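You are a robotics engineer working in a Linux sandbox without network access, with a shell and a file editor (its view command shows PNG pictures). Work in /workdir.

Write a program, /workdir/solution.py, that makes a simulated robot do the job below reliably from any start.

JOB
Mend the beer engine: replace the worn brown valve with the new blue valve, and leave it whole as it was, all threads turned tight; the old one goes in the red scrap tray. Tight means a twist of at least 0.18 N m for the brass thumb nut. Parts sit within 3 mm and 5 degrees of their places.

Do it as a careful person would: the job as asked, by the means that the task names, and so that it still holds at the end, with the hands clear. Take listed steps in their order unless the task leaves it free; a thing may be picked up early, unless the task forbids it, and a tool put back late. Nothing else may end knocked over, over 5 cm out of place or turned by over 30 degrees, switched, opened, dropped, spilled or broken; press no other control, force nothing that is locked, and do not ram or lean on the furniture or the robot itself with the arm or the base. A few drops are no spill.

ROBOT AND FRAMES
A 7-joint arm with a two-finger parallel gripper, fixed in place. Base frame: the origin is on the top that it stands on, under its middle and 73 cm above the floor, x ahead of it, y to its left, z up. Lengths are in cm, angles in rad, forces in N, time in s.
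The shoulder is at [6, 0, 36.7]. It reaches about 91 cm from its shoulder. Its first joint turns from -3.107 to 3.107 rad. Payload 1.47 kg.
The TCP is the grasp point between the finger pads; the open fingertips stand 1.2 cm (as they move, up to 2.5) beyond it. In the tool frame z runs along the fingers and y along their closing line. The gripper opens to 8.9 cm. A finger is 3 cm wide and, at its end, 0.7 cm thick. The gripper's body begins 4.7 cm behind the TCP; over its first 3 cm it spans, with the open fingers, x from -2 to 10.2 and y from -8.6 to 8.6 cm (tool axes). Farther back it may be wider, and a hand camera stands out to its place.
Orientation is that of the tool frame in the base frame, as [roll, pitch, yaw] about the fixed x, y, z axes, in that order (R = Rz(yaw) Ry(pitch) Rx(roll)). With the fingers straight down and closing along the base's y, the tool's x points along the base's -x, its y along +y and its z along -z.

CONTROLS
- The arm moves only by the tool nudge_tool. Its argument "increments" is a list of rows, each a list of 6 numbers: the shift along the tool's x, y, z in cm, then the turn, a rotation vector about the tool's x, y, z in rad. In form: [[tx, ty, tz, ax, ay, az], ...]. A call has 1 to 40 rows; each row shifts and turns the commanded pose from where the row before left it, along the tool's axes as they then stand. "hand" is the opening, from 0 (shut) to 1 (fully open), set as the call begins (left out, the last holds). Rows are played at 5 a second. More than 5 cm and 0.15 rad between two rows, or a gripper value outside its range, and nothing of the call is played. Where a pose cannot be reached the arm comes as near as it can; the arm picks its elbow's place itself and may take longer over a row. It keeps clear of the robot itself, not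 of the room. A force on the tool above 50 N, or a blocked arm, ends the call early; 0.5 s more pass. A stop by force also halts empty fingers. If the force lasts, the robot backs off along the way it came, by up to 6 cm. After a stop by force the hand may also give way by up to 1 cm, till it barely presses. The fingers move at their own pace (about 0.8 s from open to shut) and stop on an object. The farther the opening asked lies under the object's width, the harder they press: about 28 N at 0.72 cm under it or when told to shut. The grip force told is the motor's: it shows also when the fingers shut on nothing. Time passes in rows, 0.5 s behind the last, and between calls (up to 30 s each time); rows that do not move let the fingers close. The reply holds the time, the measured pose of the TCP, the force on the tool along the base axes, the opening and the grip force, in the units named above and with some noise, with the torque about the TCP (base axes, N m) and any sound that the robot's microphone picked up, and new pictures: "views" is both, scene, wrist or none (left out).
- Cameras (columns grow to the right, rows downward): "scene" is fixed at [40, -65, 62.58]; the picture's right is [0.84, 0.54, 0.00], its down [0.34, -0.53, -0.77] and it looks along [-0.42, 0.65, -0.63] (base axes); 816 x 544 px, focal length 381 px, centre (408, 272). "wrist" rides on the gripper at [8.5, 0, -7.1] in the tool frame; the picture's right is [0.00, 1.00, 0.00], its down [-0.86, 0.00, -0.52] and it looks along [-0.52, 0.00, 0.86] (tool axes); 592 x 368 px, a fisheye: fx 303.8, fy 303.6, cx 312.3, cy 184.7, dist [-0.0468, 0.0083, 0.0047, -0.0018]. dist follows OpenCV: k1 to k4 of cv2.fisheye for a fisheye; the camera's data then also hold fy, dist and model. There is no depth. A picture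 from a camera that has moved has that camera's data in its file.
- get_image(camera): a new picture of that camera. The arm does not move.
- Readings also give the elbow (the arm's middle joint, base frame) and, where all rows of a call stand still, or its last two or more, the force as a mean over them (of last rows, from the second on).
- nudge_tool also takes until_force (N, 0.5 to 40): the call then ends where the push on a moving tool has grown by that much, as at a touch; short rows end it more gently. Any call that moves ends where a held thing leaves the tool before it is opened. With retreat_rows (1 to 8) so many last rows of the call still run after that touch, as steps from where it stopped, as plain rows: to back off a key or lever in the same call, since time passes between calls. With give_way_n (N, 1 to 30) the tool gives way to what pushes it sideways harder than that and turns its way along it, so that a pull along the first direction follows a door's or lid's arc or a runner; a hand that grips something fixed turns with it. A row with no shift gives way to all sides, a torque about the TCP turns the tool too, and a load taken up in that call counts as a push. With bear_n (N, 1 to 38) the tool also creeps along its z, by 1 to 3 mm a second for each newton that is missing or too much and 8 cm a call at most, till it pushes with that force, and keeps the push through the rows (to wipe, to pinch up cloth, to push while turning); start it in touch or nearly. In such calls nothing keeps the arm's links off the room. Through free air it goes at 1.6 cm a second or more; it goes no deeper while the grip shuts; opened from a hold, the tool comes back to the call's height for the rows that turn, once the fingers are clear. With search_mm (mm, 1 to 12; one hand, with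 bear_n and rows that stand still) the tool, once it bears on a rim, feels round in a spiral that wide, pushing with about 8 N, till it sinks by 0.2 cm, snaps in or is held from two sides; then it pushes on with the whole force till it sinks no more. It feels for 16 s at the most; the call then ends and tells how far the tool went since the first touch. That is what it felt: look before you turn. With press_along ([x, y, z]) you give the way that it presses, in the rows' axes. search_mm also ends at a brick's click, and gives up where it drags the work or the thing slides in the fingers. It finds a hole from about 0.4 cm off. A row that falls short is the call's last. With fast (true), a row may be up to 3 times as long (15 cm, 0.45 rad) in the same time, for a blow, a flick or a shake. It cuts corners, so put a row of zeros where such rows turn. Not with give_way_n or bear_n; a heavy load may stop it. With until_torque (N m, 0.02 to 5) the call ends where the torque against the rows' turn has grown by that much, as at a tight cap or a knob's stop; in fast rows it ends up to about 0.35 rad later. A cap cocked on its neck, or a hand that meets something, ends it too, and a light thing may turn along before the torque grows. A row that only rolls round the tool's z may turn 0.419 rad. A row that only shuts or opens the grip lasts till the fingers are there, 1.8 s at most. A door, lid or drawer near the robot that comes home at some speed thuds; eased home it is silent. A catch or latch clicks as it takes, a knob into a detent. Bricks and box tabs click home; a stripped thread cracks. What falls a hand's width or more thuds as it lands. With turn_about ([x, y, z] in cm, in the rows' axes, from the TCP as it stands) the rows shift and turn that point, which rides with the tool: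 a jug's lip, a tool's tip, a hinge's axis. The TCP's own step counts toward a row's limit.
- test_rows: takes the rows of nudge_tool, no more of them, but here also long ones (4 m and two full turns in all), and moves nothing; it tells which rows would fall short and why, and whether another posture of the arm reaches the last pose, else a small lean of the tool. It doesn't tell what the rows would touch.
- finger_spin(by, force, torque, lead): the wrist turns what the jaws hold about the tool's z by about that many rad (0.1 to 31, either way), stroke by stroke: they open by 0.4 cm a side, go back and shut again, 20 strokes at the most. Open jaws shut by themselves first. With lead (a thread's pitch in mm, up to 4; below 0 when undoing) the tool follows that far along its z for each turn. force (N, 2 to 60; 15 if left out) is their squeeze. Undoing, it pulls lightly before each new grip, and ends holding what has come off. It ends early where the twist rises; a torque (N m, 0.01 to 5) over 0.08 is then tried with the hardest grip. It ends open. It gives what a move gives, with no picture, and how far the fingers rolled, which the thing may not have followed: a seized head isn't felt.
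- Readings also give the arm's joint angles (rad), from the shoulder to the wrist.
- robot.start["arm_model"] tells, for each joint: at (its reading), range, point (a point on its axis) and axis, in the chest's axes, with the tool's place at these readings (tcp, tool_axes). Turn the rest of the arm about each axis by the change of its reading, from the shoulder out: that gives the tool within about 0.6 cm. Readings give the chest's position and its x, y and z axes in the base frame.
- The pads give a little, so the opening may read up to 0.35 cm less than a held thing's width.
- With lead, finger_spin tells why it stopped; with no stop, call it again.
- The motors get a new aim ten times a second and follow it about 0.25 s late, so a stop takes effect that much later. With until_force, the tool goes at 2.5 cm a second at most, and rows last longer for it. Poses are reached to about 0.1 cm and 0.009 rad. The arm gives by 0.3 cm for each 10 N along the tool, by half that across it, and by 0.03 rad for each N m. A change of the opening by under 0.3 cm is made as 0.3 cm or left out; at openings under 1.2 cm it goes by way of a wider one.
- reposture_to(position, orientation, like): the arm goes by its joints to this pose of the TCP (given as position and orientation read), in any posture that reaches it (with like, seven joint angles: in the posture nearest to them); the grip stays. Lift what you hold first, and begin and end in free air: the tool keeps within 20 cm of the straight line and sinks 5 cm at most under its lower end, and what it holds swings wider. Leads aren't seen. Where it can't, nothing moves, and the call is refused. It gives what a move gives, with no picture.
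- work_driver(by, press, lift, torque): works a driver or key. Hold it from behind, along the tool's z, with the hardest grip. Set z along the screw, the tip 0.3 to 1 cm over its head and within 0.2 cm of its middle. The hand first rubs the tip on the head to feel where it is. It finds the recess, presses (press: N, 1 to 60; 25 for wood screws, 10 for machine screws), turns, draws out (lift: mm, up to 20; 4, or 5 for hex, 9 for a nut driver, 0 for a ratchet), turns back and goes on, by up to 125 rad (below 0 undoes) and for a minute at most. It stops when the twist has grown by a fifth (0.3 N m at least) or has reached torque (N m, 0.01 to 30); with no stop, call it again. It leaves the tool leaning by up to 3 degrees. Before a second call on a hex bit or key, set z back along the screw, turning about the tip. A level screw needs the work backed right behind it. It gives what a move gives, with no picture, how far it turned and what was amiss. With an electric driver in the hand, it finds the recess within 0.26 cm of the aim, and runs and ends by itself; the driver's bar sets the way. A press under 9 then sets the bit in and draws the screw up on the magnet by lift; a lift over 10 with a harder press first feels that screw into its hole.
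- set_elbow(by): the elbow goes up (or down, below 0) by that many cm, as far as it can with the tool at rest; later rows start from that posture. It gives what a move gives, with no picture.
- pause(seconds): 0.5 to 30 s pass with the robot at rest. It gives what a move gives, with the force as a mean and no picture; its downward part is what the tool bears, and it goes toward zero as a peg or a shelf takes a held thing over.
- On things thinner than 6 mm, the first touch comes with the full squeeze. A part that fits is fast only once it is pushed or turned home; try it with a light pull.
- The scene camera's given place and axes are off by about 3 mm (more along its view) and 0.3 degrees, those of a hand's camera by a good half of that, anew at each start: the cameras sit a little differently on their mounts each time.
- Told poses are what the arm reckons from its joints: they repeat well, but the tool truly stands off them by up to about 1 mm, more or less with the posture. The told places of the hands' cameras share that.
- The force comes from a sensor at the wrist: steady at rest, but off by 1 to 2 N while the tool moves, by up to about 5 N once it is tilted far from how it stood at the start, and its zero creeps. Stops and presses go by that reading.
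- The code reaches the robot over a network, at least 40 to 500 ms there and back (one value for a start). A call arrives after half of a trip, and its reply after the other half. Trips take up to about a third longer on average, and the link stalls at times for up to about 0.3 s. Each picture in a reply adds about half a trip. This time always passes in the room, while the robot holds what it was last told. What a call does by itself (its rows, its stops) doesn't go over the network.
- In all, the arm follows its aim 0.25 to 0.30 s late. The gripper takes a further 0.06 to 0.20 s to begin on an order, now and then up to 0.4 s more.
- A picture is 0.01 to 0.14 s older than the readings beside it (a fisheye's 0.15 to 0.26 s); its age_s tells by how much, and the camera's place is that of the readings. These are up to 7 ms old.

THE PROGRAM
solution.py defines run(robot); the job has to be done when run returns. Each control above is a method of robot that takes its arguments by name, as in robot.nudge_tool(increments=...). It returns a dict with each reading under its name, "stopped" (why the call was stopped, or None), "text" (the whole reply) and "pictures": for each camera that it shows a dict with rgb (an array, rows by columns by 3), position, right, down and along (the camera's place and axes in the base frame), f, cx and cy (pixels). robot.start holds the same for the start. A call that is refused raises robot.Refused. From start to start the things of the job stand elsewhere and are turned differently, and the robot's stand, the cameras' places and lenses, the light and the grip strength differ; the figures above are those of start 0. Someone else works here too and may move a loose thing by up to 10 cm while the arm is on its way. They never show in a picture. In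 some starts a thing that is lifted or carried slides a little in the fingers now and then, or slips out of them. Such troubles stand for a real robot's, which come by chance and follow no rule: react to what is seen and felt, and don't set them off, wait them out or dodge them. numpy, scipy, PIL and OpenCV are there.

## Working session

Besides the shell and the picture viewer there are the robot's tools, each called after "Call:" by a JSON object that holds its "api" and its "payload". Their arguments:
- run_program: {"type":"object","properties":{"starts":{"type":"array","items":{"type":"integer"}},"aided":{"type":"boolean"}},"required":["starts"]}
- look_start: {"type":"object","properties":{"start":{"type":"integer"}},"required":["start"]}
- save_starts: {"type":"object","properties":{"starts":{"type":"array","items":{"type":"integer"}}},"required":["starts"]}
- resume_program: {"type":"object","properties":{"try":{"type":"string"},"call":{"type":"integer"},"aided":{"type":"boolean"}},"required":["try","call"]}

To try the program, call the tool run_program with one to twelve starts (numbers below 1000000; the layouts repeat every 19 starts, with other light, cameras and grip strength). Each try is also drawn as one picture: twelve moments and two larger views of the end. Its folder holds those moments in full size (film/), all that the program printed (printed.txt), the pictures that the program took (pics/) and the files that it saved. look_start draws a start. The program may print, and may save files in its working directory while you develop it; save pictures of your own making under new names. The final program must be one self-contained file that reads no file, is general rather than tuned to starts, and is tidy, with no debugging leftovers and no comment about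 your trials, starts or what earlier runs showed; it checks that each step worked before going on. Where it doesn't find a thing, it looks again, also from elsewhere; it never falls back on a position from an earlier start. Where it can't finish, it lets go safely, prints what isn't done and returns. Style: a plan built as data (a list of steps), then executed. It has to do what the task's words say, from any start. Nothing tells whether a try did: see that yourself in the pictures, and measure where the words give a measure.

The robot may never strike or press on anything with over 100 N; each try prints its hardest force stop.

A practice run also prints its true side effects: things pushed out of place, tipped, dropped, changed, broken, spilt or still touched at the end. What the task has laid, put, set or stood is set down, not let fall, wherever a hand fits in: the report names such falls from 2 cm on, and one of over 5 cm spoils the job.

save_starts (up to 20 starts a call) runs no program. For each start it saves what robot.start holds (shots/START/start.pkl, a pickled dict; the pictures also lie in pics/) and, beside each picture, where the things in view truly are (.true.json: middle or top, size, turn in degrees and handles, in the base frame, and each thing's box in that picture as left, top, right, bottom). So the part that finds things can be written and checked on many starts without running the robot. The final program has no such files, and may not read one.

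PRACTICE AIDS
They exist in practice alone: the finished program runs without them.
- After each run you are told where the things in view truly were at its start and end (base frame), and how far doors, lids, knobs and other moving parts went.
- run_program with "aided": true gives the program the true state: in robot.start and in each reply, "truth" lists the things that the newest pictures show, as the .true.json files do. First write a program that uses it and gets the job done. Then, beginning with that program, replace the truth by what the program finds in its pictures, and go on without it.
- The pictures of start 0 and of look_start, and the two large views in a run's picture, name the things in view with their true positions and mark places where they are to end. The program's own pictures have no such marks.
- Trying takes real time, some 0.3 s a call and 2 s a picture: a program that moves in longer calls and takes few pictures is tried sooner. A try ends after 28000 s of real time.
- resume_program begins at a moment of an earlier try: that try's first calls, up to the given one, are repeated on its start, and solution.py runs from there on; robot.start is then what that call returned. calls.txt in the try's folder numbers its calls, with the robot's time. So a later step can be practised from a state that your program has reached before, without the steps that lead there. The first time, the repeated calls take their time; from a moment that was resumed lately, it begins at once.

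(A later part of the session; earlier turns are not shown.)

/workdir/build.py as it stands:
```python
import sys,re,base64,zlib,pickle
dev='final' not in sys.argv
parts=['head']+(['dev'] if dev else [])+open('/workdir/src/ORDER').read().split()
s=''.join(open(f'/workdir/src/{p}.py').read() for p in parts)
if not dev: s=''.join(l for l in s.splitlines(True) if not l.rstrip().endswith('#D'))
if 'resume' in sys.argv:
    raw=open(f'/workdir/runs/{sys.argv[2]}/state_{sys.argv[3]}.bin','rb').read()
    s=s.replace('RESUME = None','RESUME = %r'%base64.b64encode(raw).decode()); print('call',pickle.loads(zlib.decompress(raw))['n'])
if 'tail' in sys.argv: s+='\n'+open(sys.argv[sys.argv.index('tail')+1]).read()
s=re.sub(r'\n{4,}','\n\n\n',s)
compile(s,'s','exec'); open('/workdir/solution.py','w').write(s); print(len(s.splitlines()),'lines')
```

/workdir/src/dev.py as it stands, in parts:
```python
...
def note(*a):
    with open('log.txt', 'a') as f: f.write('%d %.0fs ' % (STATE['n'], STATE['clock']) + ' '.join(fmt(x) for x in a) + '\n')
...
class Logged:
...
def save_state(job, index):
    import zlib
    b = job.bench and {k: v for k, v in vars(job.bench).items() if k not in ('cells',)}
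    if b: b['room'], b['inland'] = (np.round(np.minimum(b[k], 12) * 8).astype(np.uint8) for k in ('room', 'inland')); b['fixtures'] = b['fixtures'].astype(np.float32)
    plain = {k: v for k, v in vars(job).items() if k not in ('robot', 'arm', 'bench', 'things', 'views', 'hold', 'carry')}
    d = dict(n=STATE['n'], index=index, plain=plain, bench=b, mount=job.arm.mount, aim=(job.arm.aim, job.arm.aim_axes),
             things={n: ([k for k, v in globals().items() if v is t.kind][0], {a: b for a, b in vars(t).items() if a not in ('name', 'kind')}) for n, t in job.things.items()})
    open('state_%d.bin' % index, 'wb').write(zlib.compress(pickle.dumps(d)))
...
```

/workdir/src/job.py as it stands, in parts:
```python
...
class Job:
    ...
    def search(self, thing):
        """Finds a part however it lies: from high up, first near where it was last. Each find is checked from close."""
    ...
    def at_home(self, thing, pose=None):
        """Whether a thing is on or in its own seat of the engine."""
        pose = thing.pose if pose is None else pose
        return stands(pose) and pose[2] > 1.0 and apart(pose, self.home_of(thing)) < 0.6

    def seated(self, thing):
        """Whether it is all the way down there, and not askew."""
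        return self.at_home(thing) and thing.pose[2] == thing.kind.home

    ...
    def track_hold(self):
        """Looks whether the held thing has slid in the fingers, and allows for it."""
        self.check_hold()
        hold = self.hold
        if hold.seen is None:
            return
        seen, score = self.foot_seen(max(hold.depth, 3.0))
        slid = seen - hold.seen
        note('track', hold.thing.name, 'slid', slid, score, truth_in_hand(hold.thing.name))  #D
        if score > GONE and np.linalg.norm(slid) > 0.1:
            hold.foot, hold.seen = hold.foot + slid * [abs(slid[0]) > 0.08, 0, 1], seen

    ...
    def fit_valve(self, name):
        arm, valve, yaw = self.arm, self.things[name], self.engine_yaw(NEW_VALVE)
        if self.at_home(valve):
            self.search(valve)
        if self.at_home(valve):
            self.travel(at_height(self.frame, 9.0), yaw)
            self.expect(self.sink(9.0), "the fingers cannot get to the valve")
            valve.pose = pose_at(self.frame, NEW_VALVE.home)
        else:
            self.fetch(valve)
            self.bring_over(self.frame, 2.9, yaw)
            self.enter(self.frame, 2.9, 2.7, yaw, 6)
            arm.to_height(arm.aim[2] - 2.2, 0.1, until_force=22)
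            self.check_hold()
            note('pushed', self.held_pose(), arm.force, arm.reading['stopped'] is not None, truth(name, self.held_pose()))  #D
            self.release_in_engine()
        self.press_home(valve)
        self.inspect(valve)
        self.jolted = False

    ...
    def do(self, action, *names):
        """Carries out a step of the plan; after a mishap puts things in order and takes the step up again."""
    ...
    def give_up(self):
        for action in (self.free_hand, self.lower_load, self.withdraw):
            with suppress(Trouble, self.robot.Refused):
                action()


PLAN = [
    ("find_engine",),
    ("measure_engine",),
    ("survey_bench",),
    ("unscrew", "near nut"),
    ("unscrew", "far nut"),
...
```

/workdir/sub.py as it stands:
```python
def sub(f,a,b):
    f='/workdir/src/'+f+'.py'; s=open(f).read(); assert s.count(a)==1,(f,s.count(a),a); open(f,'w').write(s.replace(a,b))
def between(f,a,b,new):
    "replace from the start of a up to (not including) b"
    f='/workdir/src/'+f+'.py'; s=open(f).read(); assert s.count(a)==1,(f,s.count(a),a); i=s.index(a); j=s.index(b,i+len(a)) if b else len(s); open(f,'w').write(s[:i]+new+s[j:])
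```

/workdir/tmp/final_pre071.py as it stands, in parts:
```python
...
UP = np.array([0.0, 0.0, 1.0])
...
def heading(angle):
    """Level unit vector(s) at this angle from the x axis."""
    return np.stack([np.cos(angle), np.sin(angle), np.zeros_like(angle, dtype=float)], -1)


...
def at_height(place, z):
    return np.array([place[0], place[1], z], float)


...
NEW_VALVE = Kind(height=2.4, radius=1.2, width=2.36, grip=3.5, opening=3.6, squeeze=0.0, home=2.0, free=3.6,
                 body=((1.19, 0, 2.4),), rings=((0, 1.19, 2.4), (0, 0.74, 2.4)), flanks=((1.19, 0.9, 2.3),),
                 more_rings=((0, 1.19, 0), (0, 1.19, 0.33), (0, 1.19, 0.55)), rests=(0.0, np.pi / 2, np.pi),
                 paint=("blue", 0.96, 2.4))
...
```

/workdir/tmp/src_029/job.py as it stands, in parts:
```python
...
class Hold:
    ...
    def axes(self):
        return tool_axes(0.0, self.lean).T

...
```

```bash
cd /workdir && sed -n 420,1010p solution.py
```

```text
        pose[free] += step
    return pose


def batches(points):
    return np.array_split(points, len(points) // 3000 + 1)


def locate(view, kind, pose, half):
    """The best place of a standing part within `half` of a pose, and its likeness."""
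    step = 1.5 / view.scale(pose[:3] + kind.height * UP)
    shifts = lattice([0, 0], half, step).reshape(-1, 3)
    scores = np.concatenate([likeness(view, kind, pose, some) for some in batches(shifts)])
    pose = pose + np.r_[shifts[scores.argmax()], 0, 0, 0]
    pose = refine([view], kind, pose, [0.5, 0.5, 0, 0.2 if kind.slab else 0, 0, 0])
    return pose, float(likeness(view, kind, pose)[0])


def confirm(view, kind, pose, half, least):
    """The pose of a part that should stand near a pose, or None if it is not there.

    A pale part cannot show where the picture is burnt out, so that much less of its outline is asked for."""
    burnt = sample(view.burnt, view.project(placed(outline(kind, pose, view.eye)[0], pose)))
    shown = 1.0 if kind.paint else 1.0 - burnt.mean()
    found, score = locate(view, kind, pose, half)
    if shown < 0.3:
        return pose
    return found if score > least * shown else None


def locate_turned(view, kind, pose, half):
    """Like `locate`, for a part that may also have been turned."""
    if not kind.slab:
        return locate(view, kind, pose, half)
    turned = [pose + [0, 0, 0, yaw, 0, 0] for yaw in np.arange(-np.pi / 2, np.pi / 2, np.pi / 36)]
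    shifts = lattice([0, 0], half, max(half / 8, 0.15)).reshape(-1, 3)
    return locate(view, kind, max(turned, key=lambda each: likeness(view, kind, each, shifts).max()), half)


def sightings(view, kind, centre, half):
    """Where the picture shows a standing thing of a coloured kind: (pose, likeness) for each patch of its colour."""
    colour, _, z = kind.paint
    step = kind.radius / 5
    points = lattice(centre, half, step, z)
    shown = blur(tint(view.colours(points), colour), 3.0)
    peaks = np.argwhere((shown == ndimage.maximum_filter(shown, 11)) & (shown > 0.2))
    peaks = sorted(map(tuple, peaks), key=lambda cell: -shown[cell])[:6]
    return [locate_turned(view, kind, pose_at(points[cell], 0), max(kind.radius * 0.7, 2.0)) for cell in peaks]


def resting(kind, place, axes):
    """The pose of a part that rests on a place with its middle over it."""
    pose = pose_of(np.zeros(3), axes)
    pose[:3] = place - at_height(middle(kind, pose), placed(shape(kind), pose)[:, 2].min())
    return pose


def attitudes(kind):
    """The axes of a part in all the ways in which it can come to rest."""
    for tip in kind.rests:
        lying = np.sin(tip) > 0.1
        count = int(5 * kind.size * (np.sin(tip) if lying else 0.6 * bool(kind.slab))) + 1
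        for yaw in np.linspace(0, 2 * np.pi if lying else np.pi, count, endpoint=False):
            yield turn(yaw * UP) @ turn([0, tip, 0])


def fallen_poses(views, kind, places, credit):
    """Likely (likeness, pose) of a part that has come to rest in some way on one of the places."""
    def agreed(pose, *args):
        return [0.25, 0.4, 0.35] @ np.sort([likeness(view, kind.whole, pose, *args) for view in views], 0)[-3:]

    guesses, centre = [], places.mean(0)
    for pose in (resting(kind, centre, axes) for axes in attitudes(kind)):
        scores = np.concatenate([agreed(pose, some - centre, 2) for some in batches(places)])
        for _ in range(4):
            best = scores.argmax()
            guess = pose + np.r_[places[best] - centre, 0, 0, 0]
            guesses.append((scores[best] * credit(guess), guess))
            scores[np.linalg.norm(places - places[best], axis=1) < 1.5] = -1
    poses = [refine(views, kind.whole, pose, [1, 1, 1, 0.3 * bool(kind.slab), 0.3, 0.3], (7, 5, 4, 3, 2, 1.5))
             for _, pose in sorted(guesses, key=lambda guess: -guess[0])[:40]]
    return [(float(agreed(pose)[0]) * credit(pose), pose) for pose in poses]


def calibrate(close, far, nuts):
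    """From views of the two nuts on the engine: the camera's mount and the nuts' places."""
    marks = []
    for view, noise in [(view, 0.3) for view in close] + [(view, 0.8) for view in far]:
        for which, nut in enumerate(nuts):
            pose, score = locate(view, NUT, pose_at(nut, NUT.home), 0.9)
            if score > 0.35:
                marks.append((view, noise, which, view.project(at_height(pose, NUT_TOP))))
    if len(marks) < 8:
        raise Trouble("the nuts cannot be made out from enough sides")

    def misses(x):
        for view in close + far:
            view.remount(x[:6])
        pixels = [(view.project(at_height(x[6 + 2 * which:], x[10])) - pixel) / noise
                  for view, noise, which, pixel in marks]
        return np.r_[np.ravel(pixels), x[:3] / 0.3, x[3:6] / 0.005, (x[10] - NUT_TOP) / 0.03,
                     (apart(x[6:8], x[8:10]) - 2 * ROD_X) / 0.01]

    guess = np.r_[np.zeros(6), nuts[0][:2], nuts[1][:2], NUT_TOP]
    fit = least_squares(misses, guess, x_scale=[1, 1, 1, 0.02, 0.02, 0.02, 1, 1, 1, 1, 1], loss="soft_l1").x
    misses(fit)
    return fit[:6], (fit[6:8], fit[8:10])


# ---------------------------------------------------------------- the bench

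def box_points(x0, x1, y0, y1, z, step=0.8):
    """Points over a level rectangle."""
    x, y = np.meshgrid(*(np.linspace(a, b, int((b - a) / step) + 2) for a, b in ((x0, x1), (y0, y1))))
    return np.stack([x.ravel(), y.ravel(), np.full(x.size, z)], 1)


def disc_points(radius, z):
    rim = radius * heading(np.linspace(0, 2 * np.pi, int(radius * 8) + 4, endpoint=False))
    return np.concatenate([rim, rim / 2, [[0, 0, 0]]]) + z * UP


@cache
def shape(kind):
    """Points all over a thing, in its own axes."""
    points = [disc_points(radius, z) for radius, low, high in kind.body
              for z in np.linspace(low, high, int((high - low) / 2) + 2)]
    if kind is TRAY:
        x, y, z = kind.slab
        top = box_points(-x, x, -y, y, z, 0.4)
        points.append(top[(np.abs(top[:, 0]) > x - 0.5) | (np.abs(top[:, 1]) > y - 0.5)])
    elif kind.slab:
        x, y, z = kind.slab
        points += [box_points(-x, x, -y, y, z), box_points(-x, x, -y, y, 0, 6.0)]
    return np.concatenate(points)


class Bench:
    """The engine's fixed frame, the leaflet and the bare bench round them, from a set of views."""
    CELL = 0.33
    HALF = 45.0

    def __init__(self, frame, views):
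        self.frame = frame
        self.cells = lattice([0, 0], self.HALF, self.CELL)
        points = placed(self.cells, frame)
        logs = [np.log(blur(view.colours(points), 1.2) + 0.02) for view in views]
        open_views = [self._in_sight(view, points) for view in views]
        self.leaflet = self._find_leaflet(logs, open_views)
        bare = self._find_bare(logs, open_views, points)
        top = bare | self.behind_leaflet(self.cells) | (np.abs(self.cells[..., :2]) - BASE[:2] < 2.5).all(-1)
        top = ndimage.binary_fill_holes(ndimage.binary_closing(top, iterations=4))
        self.room, self.inland = (ndimage.distance_transform_edt(np.pad(area, 1))[1:-1, 1:-1] * self.CELL
                                  for area in (bare, top))
        self.fixtures = np.concatenate([placed(self._engine_points(), frame), placed(self._leaflet_points(), frame),
                                        box_points(*STAND, 1.2), disc_points(4.0, 30.0) + MAST])

    def _in_sight(self, view, points):
        """Which cells a view shows that neither the engine nor the fingers hide."""
        hidden = np.zeros(view.rgb.shape[:2], np.uint8)
        hidden[int(view.picture["cy"] + 0.12 * view.picture["f"]):] = 1
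        for x, y, z in ((10.3, 6.3, 0.5), (6.5, 3.3, NUT_TOP), (1.0, 1.0, 14.7)):
            block = np.concatenate([box_points(-x, x, -y, y, level, 2.0) for level in (0, z)])
            hull = cv2.convexHull(view.project(placed(block, self.frame)).round().astype(np.int32))
            cv2.fillConvexPoly(hidden, hull, 1)
        pixels = view.project(points)
        return view.inside(pixels, 8) & (sample(hidden, pixels) == 0)

    def _find_leaflet(self, logs, open_views):
        """The leaflet's foot, where the bench gives way to something pale: (side, middle x, y at x = 0, slope)."""
        steps, counts = 0, 0
        for log, seen in zip(logs, open_views):
            both = np.roll(seen, 3, 1) & np.roll(seen, -3, 1)
            steps = steps + both * np.clip(np.roll(log[..., 2], -3, 1) - np.roll(log[..., 2], 3, 1), -0.5, 0.5)
            counts = counts + both
        steps, x = steps / np.maximum(counts, 1), self.cells[:, 0, 0]
        best, leaflet = 0.08, None
        for side in (1, -1):
            for slope in np.arange(-0.3, 0.301, 0.02):
                for y in np.arange(7.0, 22.0, self.CELL):
                    columns = np.round((side * y + slope * x - x[0]) / self.CELL).astype(int)
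                    along = ndimage.uniform_filter1d(side * steps[np.arange(len(x)), columns],
                                                     int(LEAFLET_WIDTH / self.CELL), mode="constant")
                    if along.max() > best:
                        best, leaflet = along.max(), (side, x[along.argmax()], side * y, slope)
        return leaflet

    def behind_leaflet(self, local):
        """Whether places in the engine's frame lie beyond the line of the leaflet's foot."""
        if self.leaflet is None:
            return np.zeros(local.shape[:-1], bool)
        side, _, y, slope = self.leaflet
        return side * (local[..., 1] - y - slope * local[..., 0]) > -0.5

    def _find_bare(self, logs, open_views, points):
        """Cells that some view shows as plain and of the bench's own colour."""
        beyond = (np.abs(self.cells[..., :2]) - BASE[:2]).max(-1)
        near, bare = (beyond > 0.7) & (beyond < 5) & ~self.behind_leaflet(self.cells), False
        hues = [log - log.mean(-1, keepdims=True) for log in logs]
        own = np.median(np.concatenate([hue[near & seen] for hue, seen in zip(hues, open_views)]), 0)
        for log, hue, seen in zip(logs, hues, open_views):
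            rough = np.hypot(*np.gradient(log.mean(-1), self.CELL))
            bare = bare | (seen & (np.linalg.norm(hue - own, axis=-1) < 0.17) & (rough < 0.25))
        on_stand = (points[..., 0] < STAND[1] + 2) & (points[..., 1] > STAND[2] - 2) & (points[..., 1] < STAND[3] + 2)
        bare &= (beyond > 0.3) & ~self.behind_leaflet(self.cells) & ~on_stand
        patches, _ = ndimage.label(ndimage.binary_opening(bare, iterations=2))
        return np.isin(patches, np.unique(patches[near])) & (patches > 0)

    @staticmethod
    def _engine_points():
        x, y, z = BASE
        return np.concatenate([box_points(-x, x, -y, y, z), box_points(-6, 6, -3.1, 3.1, BLOCK_TOP),
                               box_points(-0.5, 0.5, -6.3, 6.3, 1.9), disc_points(2.3, 2.9),
                               *(disc_points(0.3, ROD_TOP) + [side * ROD_X, 0, 0] for side in (1, -1))])

    def _leaflet_points(self):
        if self.leaflet is None:
            return np.zeros((0, 3))
        side, centre, y, slope = self.leaflet
        x, back, _ = box_points(centre - LEAFLET_WIDTH / 2 - 4, centre + LEAFLET_WIDTH / 2 + 4, 0, 13, 0).T
        return np.stack([x, y + slope * x + side * back, back / np.tan(LEAFLET_LEAN) + 0.3], 1)

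    def local(self, points):
        return (points - at_height(self.frame, 0)) @ axes_of(self.frame)

    def ground(self, points):
        """The height of the bench, or of the engine's base, under these places."""
        return BASE[2] * (np.abs(self.local(points)[..., :2]) < np.subtract(BASE[:2], 0.3)).all(-1)

    def mark(self, place):
        """Notes that something stands at a place that was taken to be free."""
        self.fixtures = np.concatenate([self.fixtures, disc_points(1.0, 3.0) + at_height(place, 0)])

    def _read(self, chart, points):
        cells = (self.local(points)[..., :2] - self.cells[0, 0, :2]) / self.CELL
        return ndimage.map_coordinates(chart, np.moveaxis(cells, -1, 0), order=1)

    def room_at(self, points):
        """How far the bare bench goes on round these places."""
        return self._read(self.room, points)

    def edge_from(self, points):
        """How far these places are from where a thing might fall off the bench."""
        return self._read(self.inland, points)

    def peril(self, points, falls):
        """How bad falls from some heights at these places are. What falls far is thrown outward from the engine."""
        local = self.local(points) * [1, 1, 0]
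        aside = unit(local - np.clip(local, [-ROD_X, 0, 0], [ROD_X, 0, 0]))
        landings = placed(local + aside * np.maximum(1.5 * falls - 6, 0)[:, None], self.frame)
        brink = 0.5 * np.maximum(7 - self.edge_from(landings), 0) + 2 * np.maximum(4 - self.edge_from(points), 0)
        return (2 + (falls / 3) ** 2) * (1 + (self.ground(points) > 0) + brink)

# ---------------------------------------------------------------- the arm

FULL_OPENING = 8.89
PAD_MIDDLE = 1.5                # the pads bear this far beyond the TCP
WRIST = 24.7                    # the wrist's middle lies this far behind the TCP
WRIST_REACH = (23.0, 66.0)      # and between these level distances from the shoulder
SLIGHT_LEAN = 0.35              # up to this lean the arm keeps its usual posture
OVER_ALL = 35.0                 # from this height the tool may sink by 5 cm anywhere over the bench
WRIST_SWING = 2.6               # the camera's side may point this far off straight outward


def tool_axes(yaw, lean=0.0):
    """Fingers down with the camera's side toward `yaw`; a lean tips the wrist toward that side."""
    x, z = np.cos(lean) * heading(yaw) - np.sin(lean) * UP, -np.sin(lean) * heading(yaw) - np.cos(lean) * UP
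    return np.column_stack([x, np.cross(z, x), z])


def outward(place):
    return bearing(place[:2] - SHOULDER[:2])


def wrist_at(place, axes):
    return place - WRIST * axes[:, 2]


def cramp(place, axes):
    """By how much the wrist is nearer to the shoulder than the arm's usual posture allows."""
    return max(WRIST_REACH[0] - apart(wrist_at(place, axes), SHOULDER), 0.0)


def within_reach(place, axes):
    """Whether the wrist stays clear of the arm's own shoulder and of the end of its roll."""
    wrist, (least, most) = wrist_at(place, axes), WRIST_REACH
    return least < apart(wrist, SHOULDER) < most and abs(wrap(bearing(axes[:, 0]) - outward(wrist))) < WRIST_SWING


def fingertips(opening):
    """How far beyond the TCP the fingers end."""
    return np.interp(opening, [2.8, 5.6, 8.9], [2.53, 2.2, 1.2])


def hand_blocks(opening):
    """The hand as blocks that reach back along the tool: (least x, greatest x, half width, foremost z)."""
    tip, jaw = fingertips(opening), opening / 2
    return [(-1.5, 1.5, jaw + 1.2, tip), (-1.7, 1.7, jaw + 2.9, tip - 2.6), (-2.0, 2.0, 6.0 + 0.3 * opening, -2.3),
            (-2.0, 3.8, 5.3, -4.3), (-5.6, 0.0, 1.9, -8.0), (3.7, 8.5, 1.5, -8.8), (7.0, 10.9, 1.5, -6.4),
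            (-5.0, 5.0, 5.0, -12.0)]


< truncated lines 303-318 >
...lace) @ axes, blocks)


def hang(axes, blocks):
    """How far the blocks reach down below the TCP."""
    x0, x1, width, front = np.array(blocks).T
    down = -axes[2]
    return float((np.maximum(x0 * down[0], x1 * down[0]) + width * abs(down[1]) + front * down[2]).max())


def headroom(points, place, axes, blocks, gap):
    """The least height of the TCP over a place that leaves a gap between the blocks and the points or the bench."""
    x, y, z = ((nearby(points, place, axes) - at_height(place, 0)) @ axes).T[..., None]
    x0, x1, width, front = np.array(blocks).T
    sin, cos = -axes[2, 0] or 1e-9, -axes[2, 2]
    enters, leaves = np.sort([(x0 - gap - x) / sin, (x1 + gap - x) / sin], axis=0)
    leaves = np.minimum(leaves, (front + gap - z) / cos)
    return float(leaves[(np.abs(y) < width + gap) & (enters < leaves)].max(initial=hang(axes, blocks) + gap))


def tool_pose(station):
    """(place, axes) at a station, which is [reach, azimuth, height, the tool's swing off outward, lean]."""
    reach, azimuth, z, swing, lean = station
    return SHOULDER + reach * heading(azimuth) + z * UP, tool_axes(azimuth + swing, lean)


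def path_through(stations, step):
    path = []
    for start, end in zip(stations, stations[1:]):
        change = end - start
        length = np.linalg.norm([change[0], change[1] * max(start[0], end[0]), change[2]])
        count = int(max(length / step, np.hypot(change[1] + change[3], change[4]) / 0.13)) + 1
        path += map(tool_pose, np.linspace(start, end, count + 1)[1:])
    return path


def thinned(path, step):
    """A path without the poses that rows of some length can skip."""
    kept = [path[0]]
    for pose, (place, axes) in zip(path[1:], path[2:]):
        if np.linalg.norm(place - kept[-1][0]) > step or Rotation.from_matrix(kept[-1][1].T @ axes).magnitude() > 0.14:
            kept.append(pose)
    return kept + [path[-1]]


class Arm:
    """Moves the tool between poses. Rows carry on from the commanded pose, so that is kept as the aim."""

    def __init__(self, robot):
        self.robot, self.reading = robot, robot.start
        self.opening = self.width
        self.mount = np.zeros(6)
        self.aim, self.aim_axes = self.place, self.axes

    place = property(lambda self: np.array(self.reading["position"], float))
    axes = property(lambda self: Rotation.from_euler("xyz", self.reading["orientation"]).as_matrix())
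    yaw = property(lambda self: bearing(self.aim_axes[:, 0]))
    lean = property(lambda self: float(np.arcsin(-self.aim_axes[2, 0])))
    width = property(lambda self: self.reading["width"])
    force = property(lambda self: np.array(self.reading.get("mean force", self.reading["wrist_force"]), float))
    twist = property(lambda self: self.reading["ft_torque"][2])

    def rows_for(self, path):
        """The rows that lead along a path of (place, axes), and the pose that they end at once they are rounded."""
        rows, place, axes = [], self.aim, self.aim_axes
        for next_place, next_axes in path:
            shift = np.round(axes.T @ (next_place - place), 2)
            spin = np.round(Rotation.from_matrix(axes.T @ next_axes).as_rotvec(), 3)
            rows.append([*shift.tolist(), *spin.tolist()])
            place, axes = place + axes @ shift, axes @ turn(spin)
        return rows, place, axes

    def can_reach(self, over, place, axes):
        """Asks the robot whether the tool can go across to over a pose, and down to it."""
        path = path_through([self.station(), self.station(over, bearing(axes[:, 0]))], 5.0)[::-3][::-1]
        rows = self.rows_for(path + [(over, axes), (place, axes)])[0]
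        return "every row is in reach" in self.robot.test_rows(increments=rows)["text"]

    def can_lean(self, place, axes):
        """Whether the tool can come down to a pose that is within reach; only a steep lean is in doubt."""
        return abs(np.arcsin(axes[2, 0])) < SLIGHT_LEAN or self.can_reach(place + 8 * UP, place, axes)

    def follow(self, path, rest=0, **options):
        """Plays a path of (place, axes). False if it was cut short; a blocked arm is freed by raising its elbow."""
        path = path + [path[-1] if path else (self.aim, self.aim_axes)] * rest
        while path:
            rows, place, axes = self.rows_for(path[:40])
            self.reading = self.robot.nudge_tool(increments=rows, **options)
            stopped = self.reading["stopped"]
            if stopped and "blocked" in stopped:
                self.reading = {**self.robot.set_elbow(by=30), "stopped": stopped}
            if stopped or "out of reach" in self.reading["text"]:
                self.aim, self.aim_axes = self.place, self.axes
                return False
            self.aim, self.aim_axes, path = place, axes, path[40:]
        return True

    def line(self, place, axes=None, step=3.0, rest=0, **options):
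        spin = Rotation.from_matrix(self.aim_axes.T @ (self.aim_axes if axes is None else axes)).as_rotvec()
        count = int(max(np.linalg.norm(place - self.aim) / step, np.linalg.norm(spin) / 0.14)) + 1
        return self.follow([(self.aim + (place - self.aim) * s, self.aim_axes @ turn(spin * s))
                            for s in np.arange(1, count + 1) / count], rest, **options)

    def to_height(self, z, step=3.0, **options):
        """Straight up or down. False if it was stopped on the way."""
        aim, axes = self.aim, self.aim_axes
        arrived = self.line(at_height(aim, z), step=step, **options)
        if not arrived and self.reading["stopped"]:
            self.aim, self.aim_axes = at_height(aim, self.place[2]), axes
        return arrived

    def level(self):
        """Takes out a sideways tilt, so that the jaws close level."""
        return abs(self.aim_axes[2, 1]) < 0.04 or self.line(self.aim, tool_axes(self.yaw, self.lean))

    def station(self, place=None, yaw=0.0, lean=0.0):
        """The aim as a station; or a pose as one that is reached without passing the end of the wrist's roll."""
        azimuth = outward(self.aim)
        if place is None:
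            roll = self.reading["joint angles"][6]
            return np.array([apart(self.aim, SHOULDER), azimuth, self.aim[2],
                             wrap(self.yaw - azimuth + roll) - roll, self.lean])
        return np.array([apart(place, SHOULDER), azimuth + wrap(outward(place) - azimuth), place[2],
                         wrap(yaw - outward(place)), lean])

    def swing_to(self, swing):
        """How far the tool has to roll to point this far off outward."""
        return swing - self.station()[3]

    def route(self, place, yaw, lean=0.0):
        """Stations to a pose. The tool turns and leans so far out that the elbow need not swing aside for it."""
        start, end = self.station(), self.station(place, yaw, lean)
        for reach in (0, 30, 35, 40, 45):
            out, back = (np.r_[max(station[0], reach), station[1:]] for station in (start, end))
            cramps = [cramp(*pose) for pose in path_through([out, out, back], 3.0)]
            if max(cramps) < max(cramps[0], cramps[-1]) + 0.5:
                break
        return [start] + [out] * bool(reach > start[0]) + [back] * bool(reach > end[0]) + [end]

    def go_round(self, place, yaw, lean=0.0, **options):
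        """Moves round the arm's base to a pose."""
        return self.follow(path_through(self.route(place, yaw, lean), 3.0), **options)

    def roll(self, angle, rise=0.0, step=0.41, **options):
        """Turns the upright tool about its own axis, anticlockwise from above."""
        aim, yaw, count = self.aim, self.yaw, int(abs(angle) / step) + 1
        arrived = self.follow([(aim + rise * s * UP, tool_axes(yaw + angle * s))
                               for s in np.arange(1, count + 1) / count], **options)
        if not arrived:
            self.aim, self.aim_axes = at_height(aim, self.place[2]), tool_axes(self.yaw)
        return arrived

    def settle(self, place, axes=None, play=0.025):
        """Goes to a pose and works off what the joints' friction leaves over."""
        axes = self.aim_axes if axes is None else axes
        if not self.line(place, axes, rest=1):
            return False
        for _ in range(4):
            miss, tilt = place - self.place, Rotation.from_matrix(axes @ self.axes.T)
            if np.linalg.norm(miss) < play and tilt.magnitude() < play / 8:
                break
            if not self.line(self.aim + miss, tilt.as_matrix() @ self.aim_axes, rest=1):
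                return False
        self.aim, self.aim_axes = place, axes
        return True

    def jaws(self, opening):
        """Opens or shuts the fingers and waits until they stand."""
        self.opening = opening
        self.follow([], 1, hand=min(opening / FULL_OPENING, 1.0))
        for _ in range(4):
            before = self.width
            if abs(before - opening) < 0.2 or self.reading["grasp_force"] > 10:
                break
            self.follow([], 1)
            if abs(self.width - before) < 0.05:
                break

    def reposture(self, z, like):
        """Goes up to a height, and there into the posture nearest to some joint angles. False if it is stopped."""
        if z > self.aim[2] + 0.5 and not self.to_height(z) and self.reading["stopped"]:
            return False
        orientation = Rotation.from_matrix(self.aim_axes).as_euler("xyz").tolist()
        with suppress(self.robot.Refused):
            self.reading = self.robot.reposture_to(position=self.aim.tolist(), orientation=orientation,
                                                   like=[float(angle) for angle in like])
        if self.reading["stopped"]:
            self.aim, self.aim_axes = self.place, self.axes
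        return not self.reading["stopped"]

    def untwist(self):
        """Brings back an elbow that has wandered sideways, or a wrist that has flipped over. False if it is stopped.

        The tool sinks and swings about in this, the more the greater the twist, so it goes up first."""
        joints, azimuth = self.reading["joint angles"], outward(self.aim)
        twist = max(abs(joints[2]), abs(joints[4]) * (abs(joints[4]) > 1.5))
        if twist < 0.25 or apart(self.aim, SHOULDER) < 24 or abs(self.lean) > SLIGHT_LEAN:
            return True
        z = min(self.aim[2] + np.interp(twist, [0.4, 1.0, 1.4], [0, 5, 16]), OVER_ALL)
        return self.reposture(z, [azimuth, joints[1], 0.0, joints[3], 0.0, abs(joints[5]), wrap(azimuth - self.yaw)])

    def swap_elbow(self):
        """Backs off and comes in at a slant that swings the elbow to the other side, away from the robot's own mast."""
        over, side = self.aim + 4 * UP, np.sign(self.reading["joint angles"][2])
        away = over + 9 * heading(outward(over) + side) + 3 * UP
        return self.line(over) and self.line(away) and self.untwist() and self.line(over)

    def look(self):
        return View(self.robot.get_image(camera="wrist")["pictures"]["wrist"], self.mount)


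# ---------------------------------------------------------------- carrying

class Route:
    """The way for a held thing to over a place: low, and where a fall would leave it on the bench."""

    def __init__(self, arm, bench, points, load):
        self.arm, self.bench, self.points = arm, bench, points
        self.blocks, self.below = hand_blocks(arm.width) + [load], load[3]

    def least_heights(self, poses, gap):
        return np.array([max(headroom(self.points, *pose, self.blocks, gap), 19.0 * (cramp(*pose) > 0.5))
                         for pose in poses])

    def costs(self, poses, heights):
        """Of passing through poses; the first and the last are the route's ends."""
        cramps = np.array([cramp(*pose) for pose in poses])
        peril = self.bench.peril(np.array([place for place, _ in poses]), heights - self.below)
        return peril + 20 * np.maximum(cramps - cramps[[0, -1]].max(), 0) ** 2

    def cheapest(self, start, end, calm):
        """Stations along the cheapest way over a grid. Within `calm` of each end the tool neither turns nor leans."""
        grid = placed(lattice([0, 0], 40, 2.0).reshape(-1, 3), self.bench.frame)
        grid = grid[(self.bench.edge_from(grid) > 1) & ~self.bench.behind_leaflet(self.bench.local(grid))]
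        stations, (first, _), (last, _) = [start], tool_pose(start), tool_pose(end)
        for spot in grid:
            gone, left = np.maximum(np.subtract([apart(spot, first), apart(spot, last)], calm), 1e-6)
            share = gone / (gone + left)
            station = np.r_[self.arm.station(spot)[:3], start[3:] + share * (end - start)[3:]]
            stations += [station] * bool(within_reach(*tool_pose(station)))
        stations.append(end)
        poses = [tool_pose(station) for station in stations]
        costs, spots = self.costs(poses, self.least_heights(poses, 1.3)), np.array([place[:2] for place, _ in poses])
        steps = np.linalg.norm(spots - spots[:, None], axis=-1)
        _, before = dijkstra(steps * (steps < 4.6) * (costs + costs[:, None]), indices=0, return_predecessors=True)
        way, node = [end], before[-1]
        while node > 0:
            way, node = [stations[node]] + way, before[node]
        return [start] + way

    def laid_out(self, stations):
        """(cost, path) through stations, at the least heights that clear everything and can be climbed to."""
        path = [(self.arm.aim, self.arm.aim_axes)] + path_through([each * [1, 1, 0, 1, 1] for each in stations], 1.0)
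        least, rows = self.least_heights(path, 1.0), np.arange(len(path))
        least[0], least[-1] = max(least[0], stations[0][2]), max(least[-1], stations[-1][2])
        heights = (least - 2.0 * np.maximum(np.abs(rows - rows[:, None]) - 1, 0)).max(1)
        return self.costs(path, heights).sum(), [(at_height(place, z), axes) for (place, axes), z in zip(path, heights)]

    def to(self, place, yaw, lean):
        """The path, which begins straight above the tool and ends straight above the place."""
        direct = self.arm.route(place, yaw, lean)
        ways = [direct] + [self.cheapest(direct[0], direct[-1], calm) for calm in ((0, 9), (0, 0), (9, 0))]
        return thinned(min(map(self.laid_out, ways), key=lambda way: way[0])[1], 2.0)

# ---------------------------------------------------------------- the job

SEEN = 0.42                     # a likeness above this counts as the thing
FAINT = 0.33                    # one above this does if nothing better turns up
GONE = 0.25                     # one under this means that it is not where it should be
TIGHT = 0.28                    # N m to which the nuts are done up
STROKE = 2.3                    # a nut is turned from this far on one side of outward to as far on the other
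EASED = 3.5                     # with this opening the fingers turn round a nut and clear the gland
STACK = ("near nut", "far nut", "top plate", "piston", "barrel")    # in the order in which they come off
YAWS = np.arange(-18, 18) * np.pi / 18
```

```bash
cd /workdir && python3 - <<'E'
import glob,re,collections
rows=[]
for f in sorted(glob.glob('runs/*_start*/log.txt')):
    t=open(f).read()
    p=re.findall(r'pressed (\d+) (-?[\d.]+)',t)
    pu=re.findall(r'pushed \[\S+ \S+ (\S+)',t)
    if p: rows.append((f.split('/')[1],pu,p))
print(len(rows), collections.Counter(len(r[2]) for r in rows))
for r in rows:
    if len(r[2])>1 and any(float(x[1])>0.15 for x in r[2]): print(r)
print([r for r in rows if r[0].endswith('316')])
print(collections.Counter(round(float(r[1][0]),1) for r in rows if r[1]))
E
sed -n 369,378p runs/071_start316/calls.txt | cut -c1-260; sed -n 414,422p runs/071_start316/calls.txt | cut -c1-260
```

```text
118 Counter({1: 106, 2: 9, 3: 1, 4: 1, 5: 1})
('032_start10', ['2.57'], [('34', '0.47'), ('40', '0.46'), ('40', '-0.10')])
('035_start51', ['2.58'], [('34', '0.50'), ('40', '-0.09')])
('070_start311', ['1.89', '2.09'], [('34', '0.82'), ('40', '0.81'), ('40', '0.81'), ('34', '-0.12')])
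('071_start316', ['2.48'], [('34', '0.48'), ('40', '0.48'), ('40', '0.47'), ('34', '0.44'), ('40', '-0.11')])
[('070_start316', ['1.97'], [('34', '-0.11')]), ('071_start316', ['2.48'], [('34', '0.48'), ('40', '0.48'), ('40', '0.47'), ('34', '0.44'), ('40', '-0.11')])]
Counter({2.0: 65, 2.1: 18, 1.9: 12, 2.2: 7, 2.6: 5, 2.5: 4, 2.7: 1, 2.3: 1, 1.8: 1, 2.4: 1})
369 611.5 s nudge_tool
370 614.0 s nudge_tool
371 614.8 s nudge_tool
372 615.8 s nudge_tool
373 616.6 s nudge_tool
374 618.0 s nudge_tool
375 622.9 s nudge_tool
376 623.9 s nudge_tool
377 627.5 s nudge_tool
378 628.4 s nudge_tool
414 706.8 s nudge_tool
415 713.3 s nudge_tool
416 714.3 s nudge_tool
417 718.1 s nudge_tool
418 718.9 s nudge_tool
419 725.9 s nudge_tool
420 726.9 s nudge_tool
421 730.8 s nudge_tool
422 731.6 s nudge_tool
```

```bash
cd /workdir && python3 - <<'E'
import glob,re,collections,numpy as np
D=collections.defaultdict(list)
for f in sorted(glob.glob('runs/0[5-7]*_start*/log.txt')):
    H0=None
    for l in open(f):
        m=re.search(r' hold ([a-z ]+) \[(\S+) (\S+) (\S+)\] (\S+) seen.* H\[(\S+) (\S+) (\S+)\]',l)
        if m: H0=np.array([float(x) for x in m.groups()[5:]]); lean=float(m.group(5)); continue
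        m=re.search(r' track ([a-z ]+) slid \[(\S+) (\S+) (\S+)\] (\S+) H\[(\S+) (\S+) (\S+)\]',l)
        if m and H0 is not None and abs(lean)<0.05:
            g=[float(x) for x in m.groups()[1:]]
            D[m.group(1)].append((g[0],g[2],g[4]-H0[0],g[6]-H0[2],g[3]))
for k,v in D.items():
    v=np.array(v); used=(np.abs(v[:,0])>0.08)&(v[:,4]>0.25)
    true=np.abs(v[:,2])>0.08
    e_with=np.abs(np.where(used,v[:,0],0)-v[:,2]); e_wo=np.abs(v[:,2])
    print(k,len(v),'used',used.sum(),'true',true.sum(),'both',(used&true).sum(),'err>0.1 with',(e_with>0.1).sum(),'without',(e_wo>0.1).sum(), 'sd meas',np.round(np.std((v[:,0]-v[:,2])[np.abs(v[:,0]-v[:,2])<0.3]),3))
E
```

```text
near nut 227 used 7 true 27 both 1 err>0.1 with 19 without 15 sd meas 0.059
far nut 216 used 5 true 21 both 0 err>0.1 with 14 without 11 sd meas 0.059
top plate 207 used 3 true 12 both 0 err>0.1 with 6 without 5 sd meas 0.048
piston 488 used 24 true 100 both 10 err>0.1 with 55 without 51 sd meas 0.069
barrel 191 used 7 true 21 both 0 err>0.1 with 11 without 9 sd meas 0.05
old valve 118 used 10 true 1 both 0 err>0.1 with 8 without 1 sd meas 0.054
new valve 82 used 13 true 12 both 1 err>0.1 with 13 without 6 sd meas 0.079
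```

```bash
cd /workdir && python3 - <<'E'
import glob,re,collections,numpy as np
D=collections.defaultdict(list)
for f in sorted(glob.glob('runs/0[3-7]*_start*/log.txt')):
    H0=None
    for l in open(f):
        m=re.search(r' hold ([a-z ]+) \[(\S+) (\S+) (\S+)\] (\S+) seen.* H\[(\S+) (\S+) (\S+)\]',l)
        if m: H0=np.array([float(x) for x in m.groups()[5:]]); lean=float(m.group(5)); acc=0; continue
        m=re.search(r' track ([a-z ]+) slid \[(\S+) (\S+) (\S+)\] (\S+) H\[(\S+) (\S+) (\S+)\]',l)
        if m and H0 is not None and abs(lean)<0.05:
            g=[float(x) for x in m.groups()[1:]]
            D[m.group(1)].append((g[0]+acc,g[2],g[4]-H0[0],g[6]-H0[2],g[3]))
            if g[3]>0.25 and np.linalg.norm(g[:3])>0.1: acc+=g[0]
for k,v in D.items():
    v=np.array(v); out=[]
    for th in (0.08,0.12,0.16,0.2,0.3,9):
        used=(np.abs(v[:,0])>th)&(v[:,4]>0.25)
        e=np.abs(np.where(used,v[:,0],0)-v[:,2]); out.append((int((e>0.12).sum()),int((e>0.2).sum())))
    print(k,len(v),out)
    big=v[(np.abs(v[:,0])>0.16)|(np.abs(v[:,2])>0.22)]
    print('   ',np.round(big[:8],2).tolist())
E
```

```text
near nut 372 [(28, 8), (25, 7), (17, 5), (17, 5), (16, 4), (16, 4)]
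    [[-0.02, 0.05, -9.28, 3.36, 0.8], [-0.11, 0.06, 0.3, -0.02, 0.93], [-0.05, -0.02, 4.77, 14.78, 0.93], [0.0, 0.08, 4.52, 14.84, 0.9], [-0.22, 0.02, 0.06, -0.04, 0.87]]
far nut 357 [(29, 7), (26, 6), (24, 6), (20, 4), (19, 4), (19, 4)]
    [[-0.01, 0.06, -0.26, 0.01, 0.88], [-0.05, -0.07, 0.29, 0.04, 0.95], [-0.18, 0.02, 0.05, 0.0, 0.71], [-0.21, 0.09, -0.01, -0.08, 0.74], [-0.2, 0.05, 0.09, 0.03, 0.78], [-0.03, 0.01, -4.69, 14.87, 0.86], [-0.04, 0.03, -10.06, 14.71, 0.86], [-0.18, 0.0, -0.01, 0.05, 0.82]]
piston 731 [(54, 10), (42, 11), (36, 10), (35, 10), (38, 10), (39, 11)]
    [[-0.05, 1.99, 3.61, 2.51, 0.28], [-0.05, 0.06, -0.28, -0.2, 0.48], [-0.12, 1.81, -0.27, 2.05, 0.68], [-0.22, 0.18, -0.26, 2.02, 0.69], [-0.17, 0.02, -0.16, 0.04, 0.46], [0.24, -0.14, -0.13, -0.03, 0.46], [-0.2, 1.75, -0.32, 2.17, 0.63], [-0.35, 0.28, -0.41, 2.16, 0.7]]
barrel 320 [(20, 13), (19, 13), (19, 13), (19, 13), (19, 13), (19, 13)]
    [[0.04, 0.95, -1.31, 2.04, 0.29], [0.05, -0.02, -1.32, 2.04, 0.29], [0.04, -0.03, -1.33, 2.04, 0.33], [0.05, -0.04, -1.29, 2.02, 0.31], [0.07, -0.04, -1.31, 2.01, 0.27], [0.05, -0.04, -1.38, 2.01, 0.28], [0.06, -0.07, -1.34, 2.02, 0.3], [0.04, -0.04, -1.37, 2.01, 0.31]]
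old valve 191 [(11, 3), (8, 3), (6, 3), (2, 2), (1, 1), (1, 1)]
    [[0.17, 0.17, 0.01, 0.2, 0.82], [0.17, -0.05, 0.02, 0.03, 0.78], [0.18, -0.06, 0.02, -0.02, 0.71], [0.21, -0.08, -0.03, 0.02, 0.75], [0.02, -0.08, -28.39, 0.42, 0.74], [0.17, -0.1, -0.07, 0.02, 0.74]]
new valve 136 [(20, 11), (17, 11), (14, 11), (14, 11), (10, 7), (4, 1)]
    [[0.21, -0.09, -0.07, 0.05, 0.73], [0.24, 0.01, 0.0, 0.06, 0.72], [0.25, -0.06, -0.06, 0.04, 0.72], [0.26, 0.01, -0.03, 0.03, 0.73], [0.32, 0.1, -0.01, 0.15, 0.73], [0.43, -0.19, -0.08, 0.23, 0.75], [0.55, 0.04, 0.01, 0.27, 0.74], [0.67, -0.25, 0.01, 0.21, 0.72]]
top plate 356 [(3, 0), (3, 0), (2, 0), (2, 0), (2, 0), (2, 0)]
    []
```

```bash
cd /workdir && cp -r src tmp/src_071 && python3 - <<'E'
from sub import *
sub('job','''        slid = seen - hold.seen
''','''        slid = (seen - hold.seen) @ hold.axes[:, 2] * hold.axes[:, 2]
''')
sub('job','''hold.foot + slid * [abs(slid[0]) > 0.08, 0, 1], seen''','''hold.foot + slid, seen''')
sub('job','''        """Looks whether the held thing has slid in the fingers, and allows for it."""''','''        """Looks whether the held thing has slid down in the fingers, and allows for it."""''')
sub('job','''            self.search(valve)
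        if self.at_home(valve):
''','''            self.search(valve)
        if self.seated(valve):
''')
E
cat > exp/offv.py <<'E'
def run(robot):
    try: run2(robot)
    except Exception:
        import traceback; note('CRASH', traceback.format_exc()); print('CRASH')
def run2(robot):
    raw = robot; robot = Logged(robot); job = Job(robot); arm = job.arm
    rng = np.random.default_rng(int(abs(raw.start['position'][0]) * 1000))
    enter = job.enter; first = [True]
    def my_enter(place, *a):
        if job.hold.thing.kind is NEW_VALVE and first[0]:
            first[0] = False; off = rng.uniform(0.17, 0.26) * heading(rng.uniform(0, 6.3)); note('OFF', off)
            place = at_height(place, 0) + off
        return enter(place, *a)
    job.enter = my_enter
    for index, step in enumerate(PLAN):
        save_state(job, index)
        note('==', index, *step)
        try:
            job.do(*step)
        except (Trouble, robot.Refused) as trouble:
            note('GIVE UP', trouble)
            job.give_up()
            print(f"Stopped: {trouble}.")
            return
    print("The beer engine is mended.")
E
python3 build.py tail exp/offv.py
```

```text
2211 lines
```

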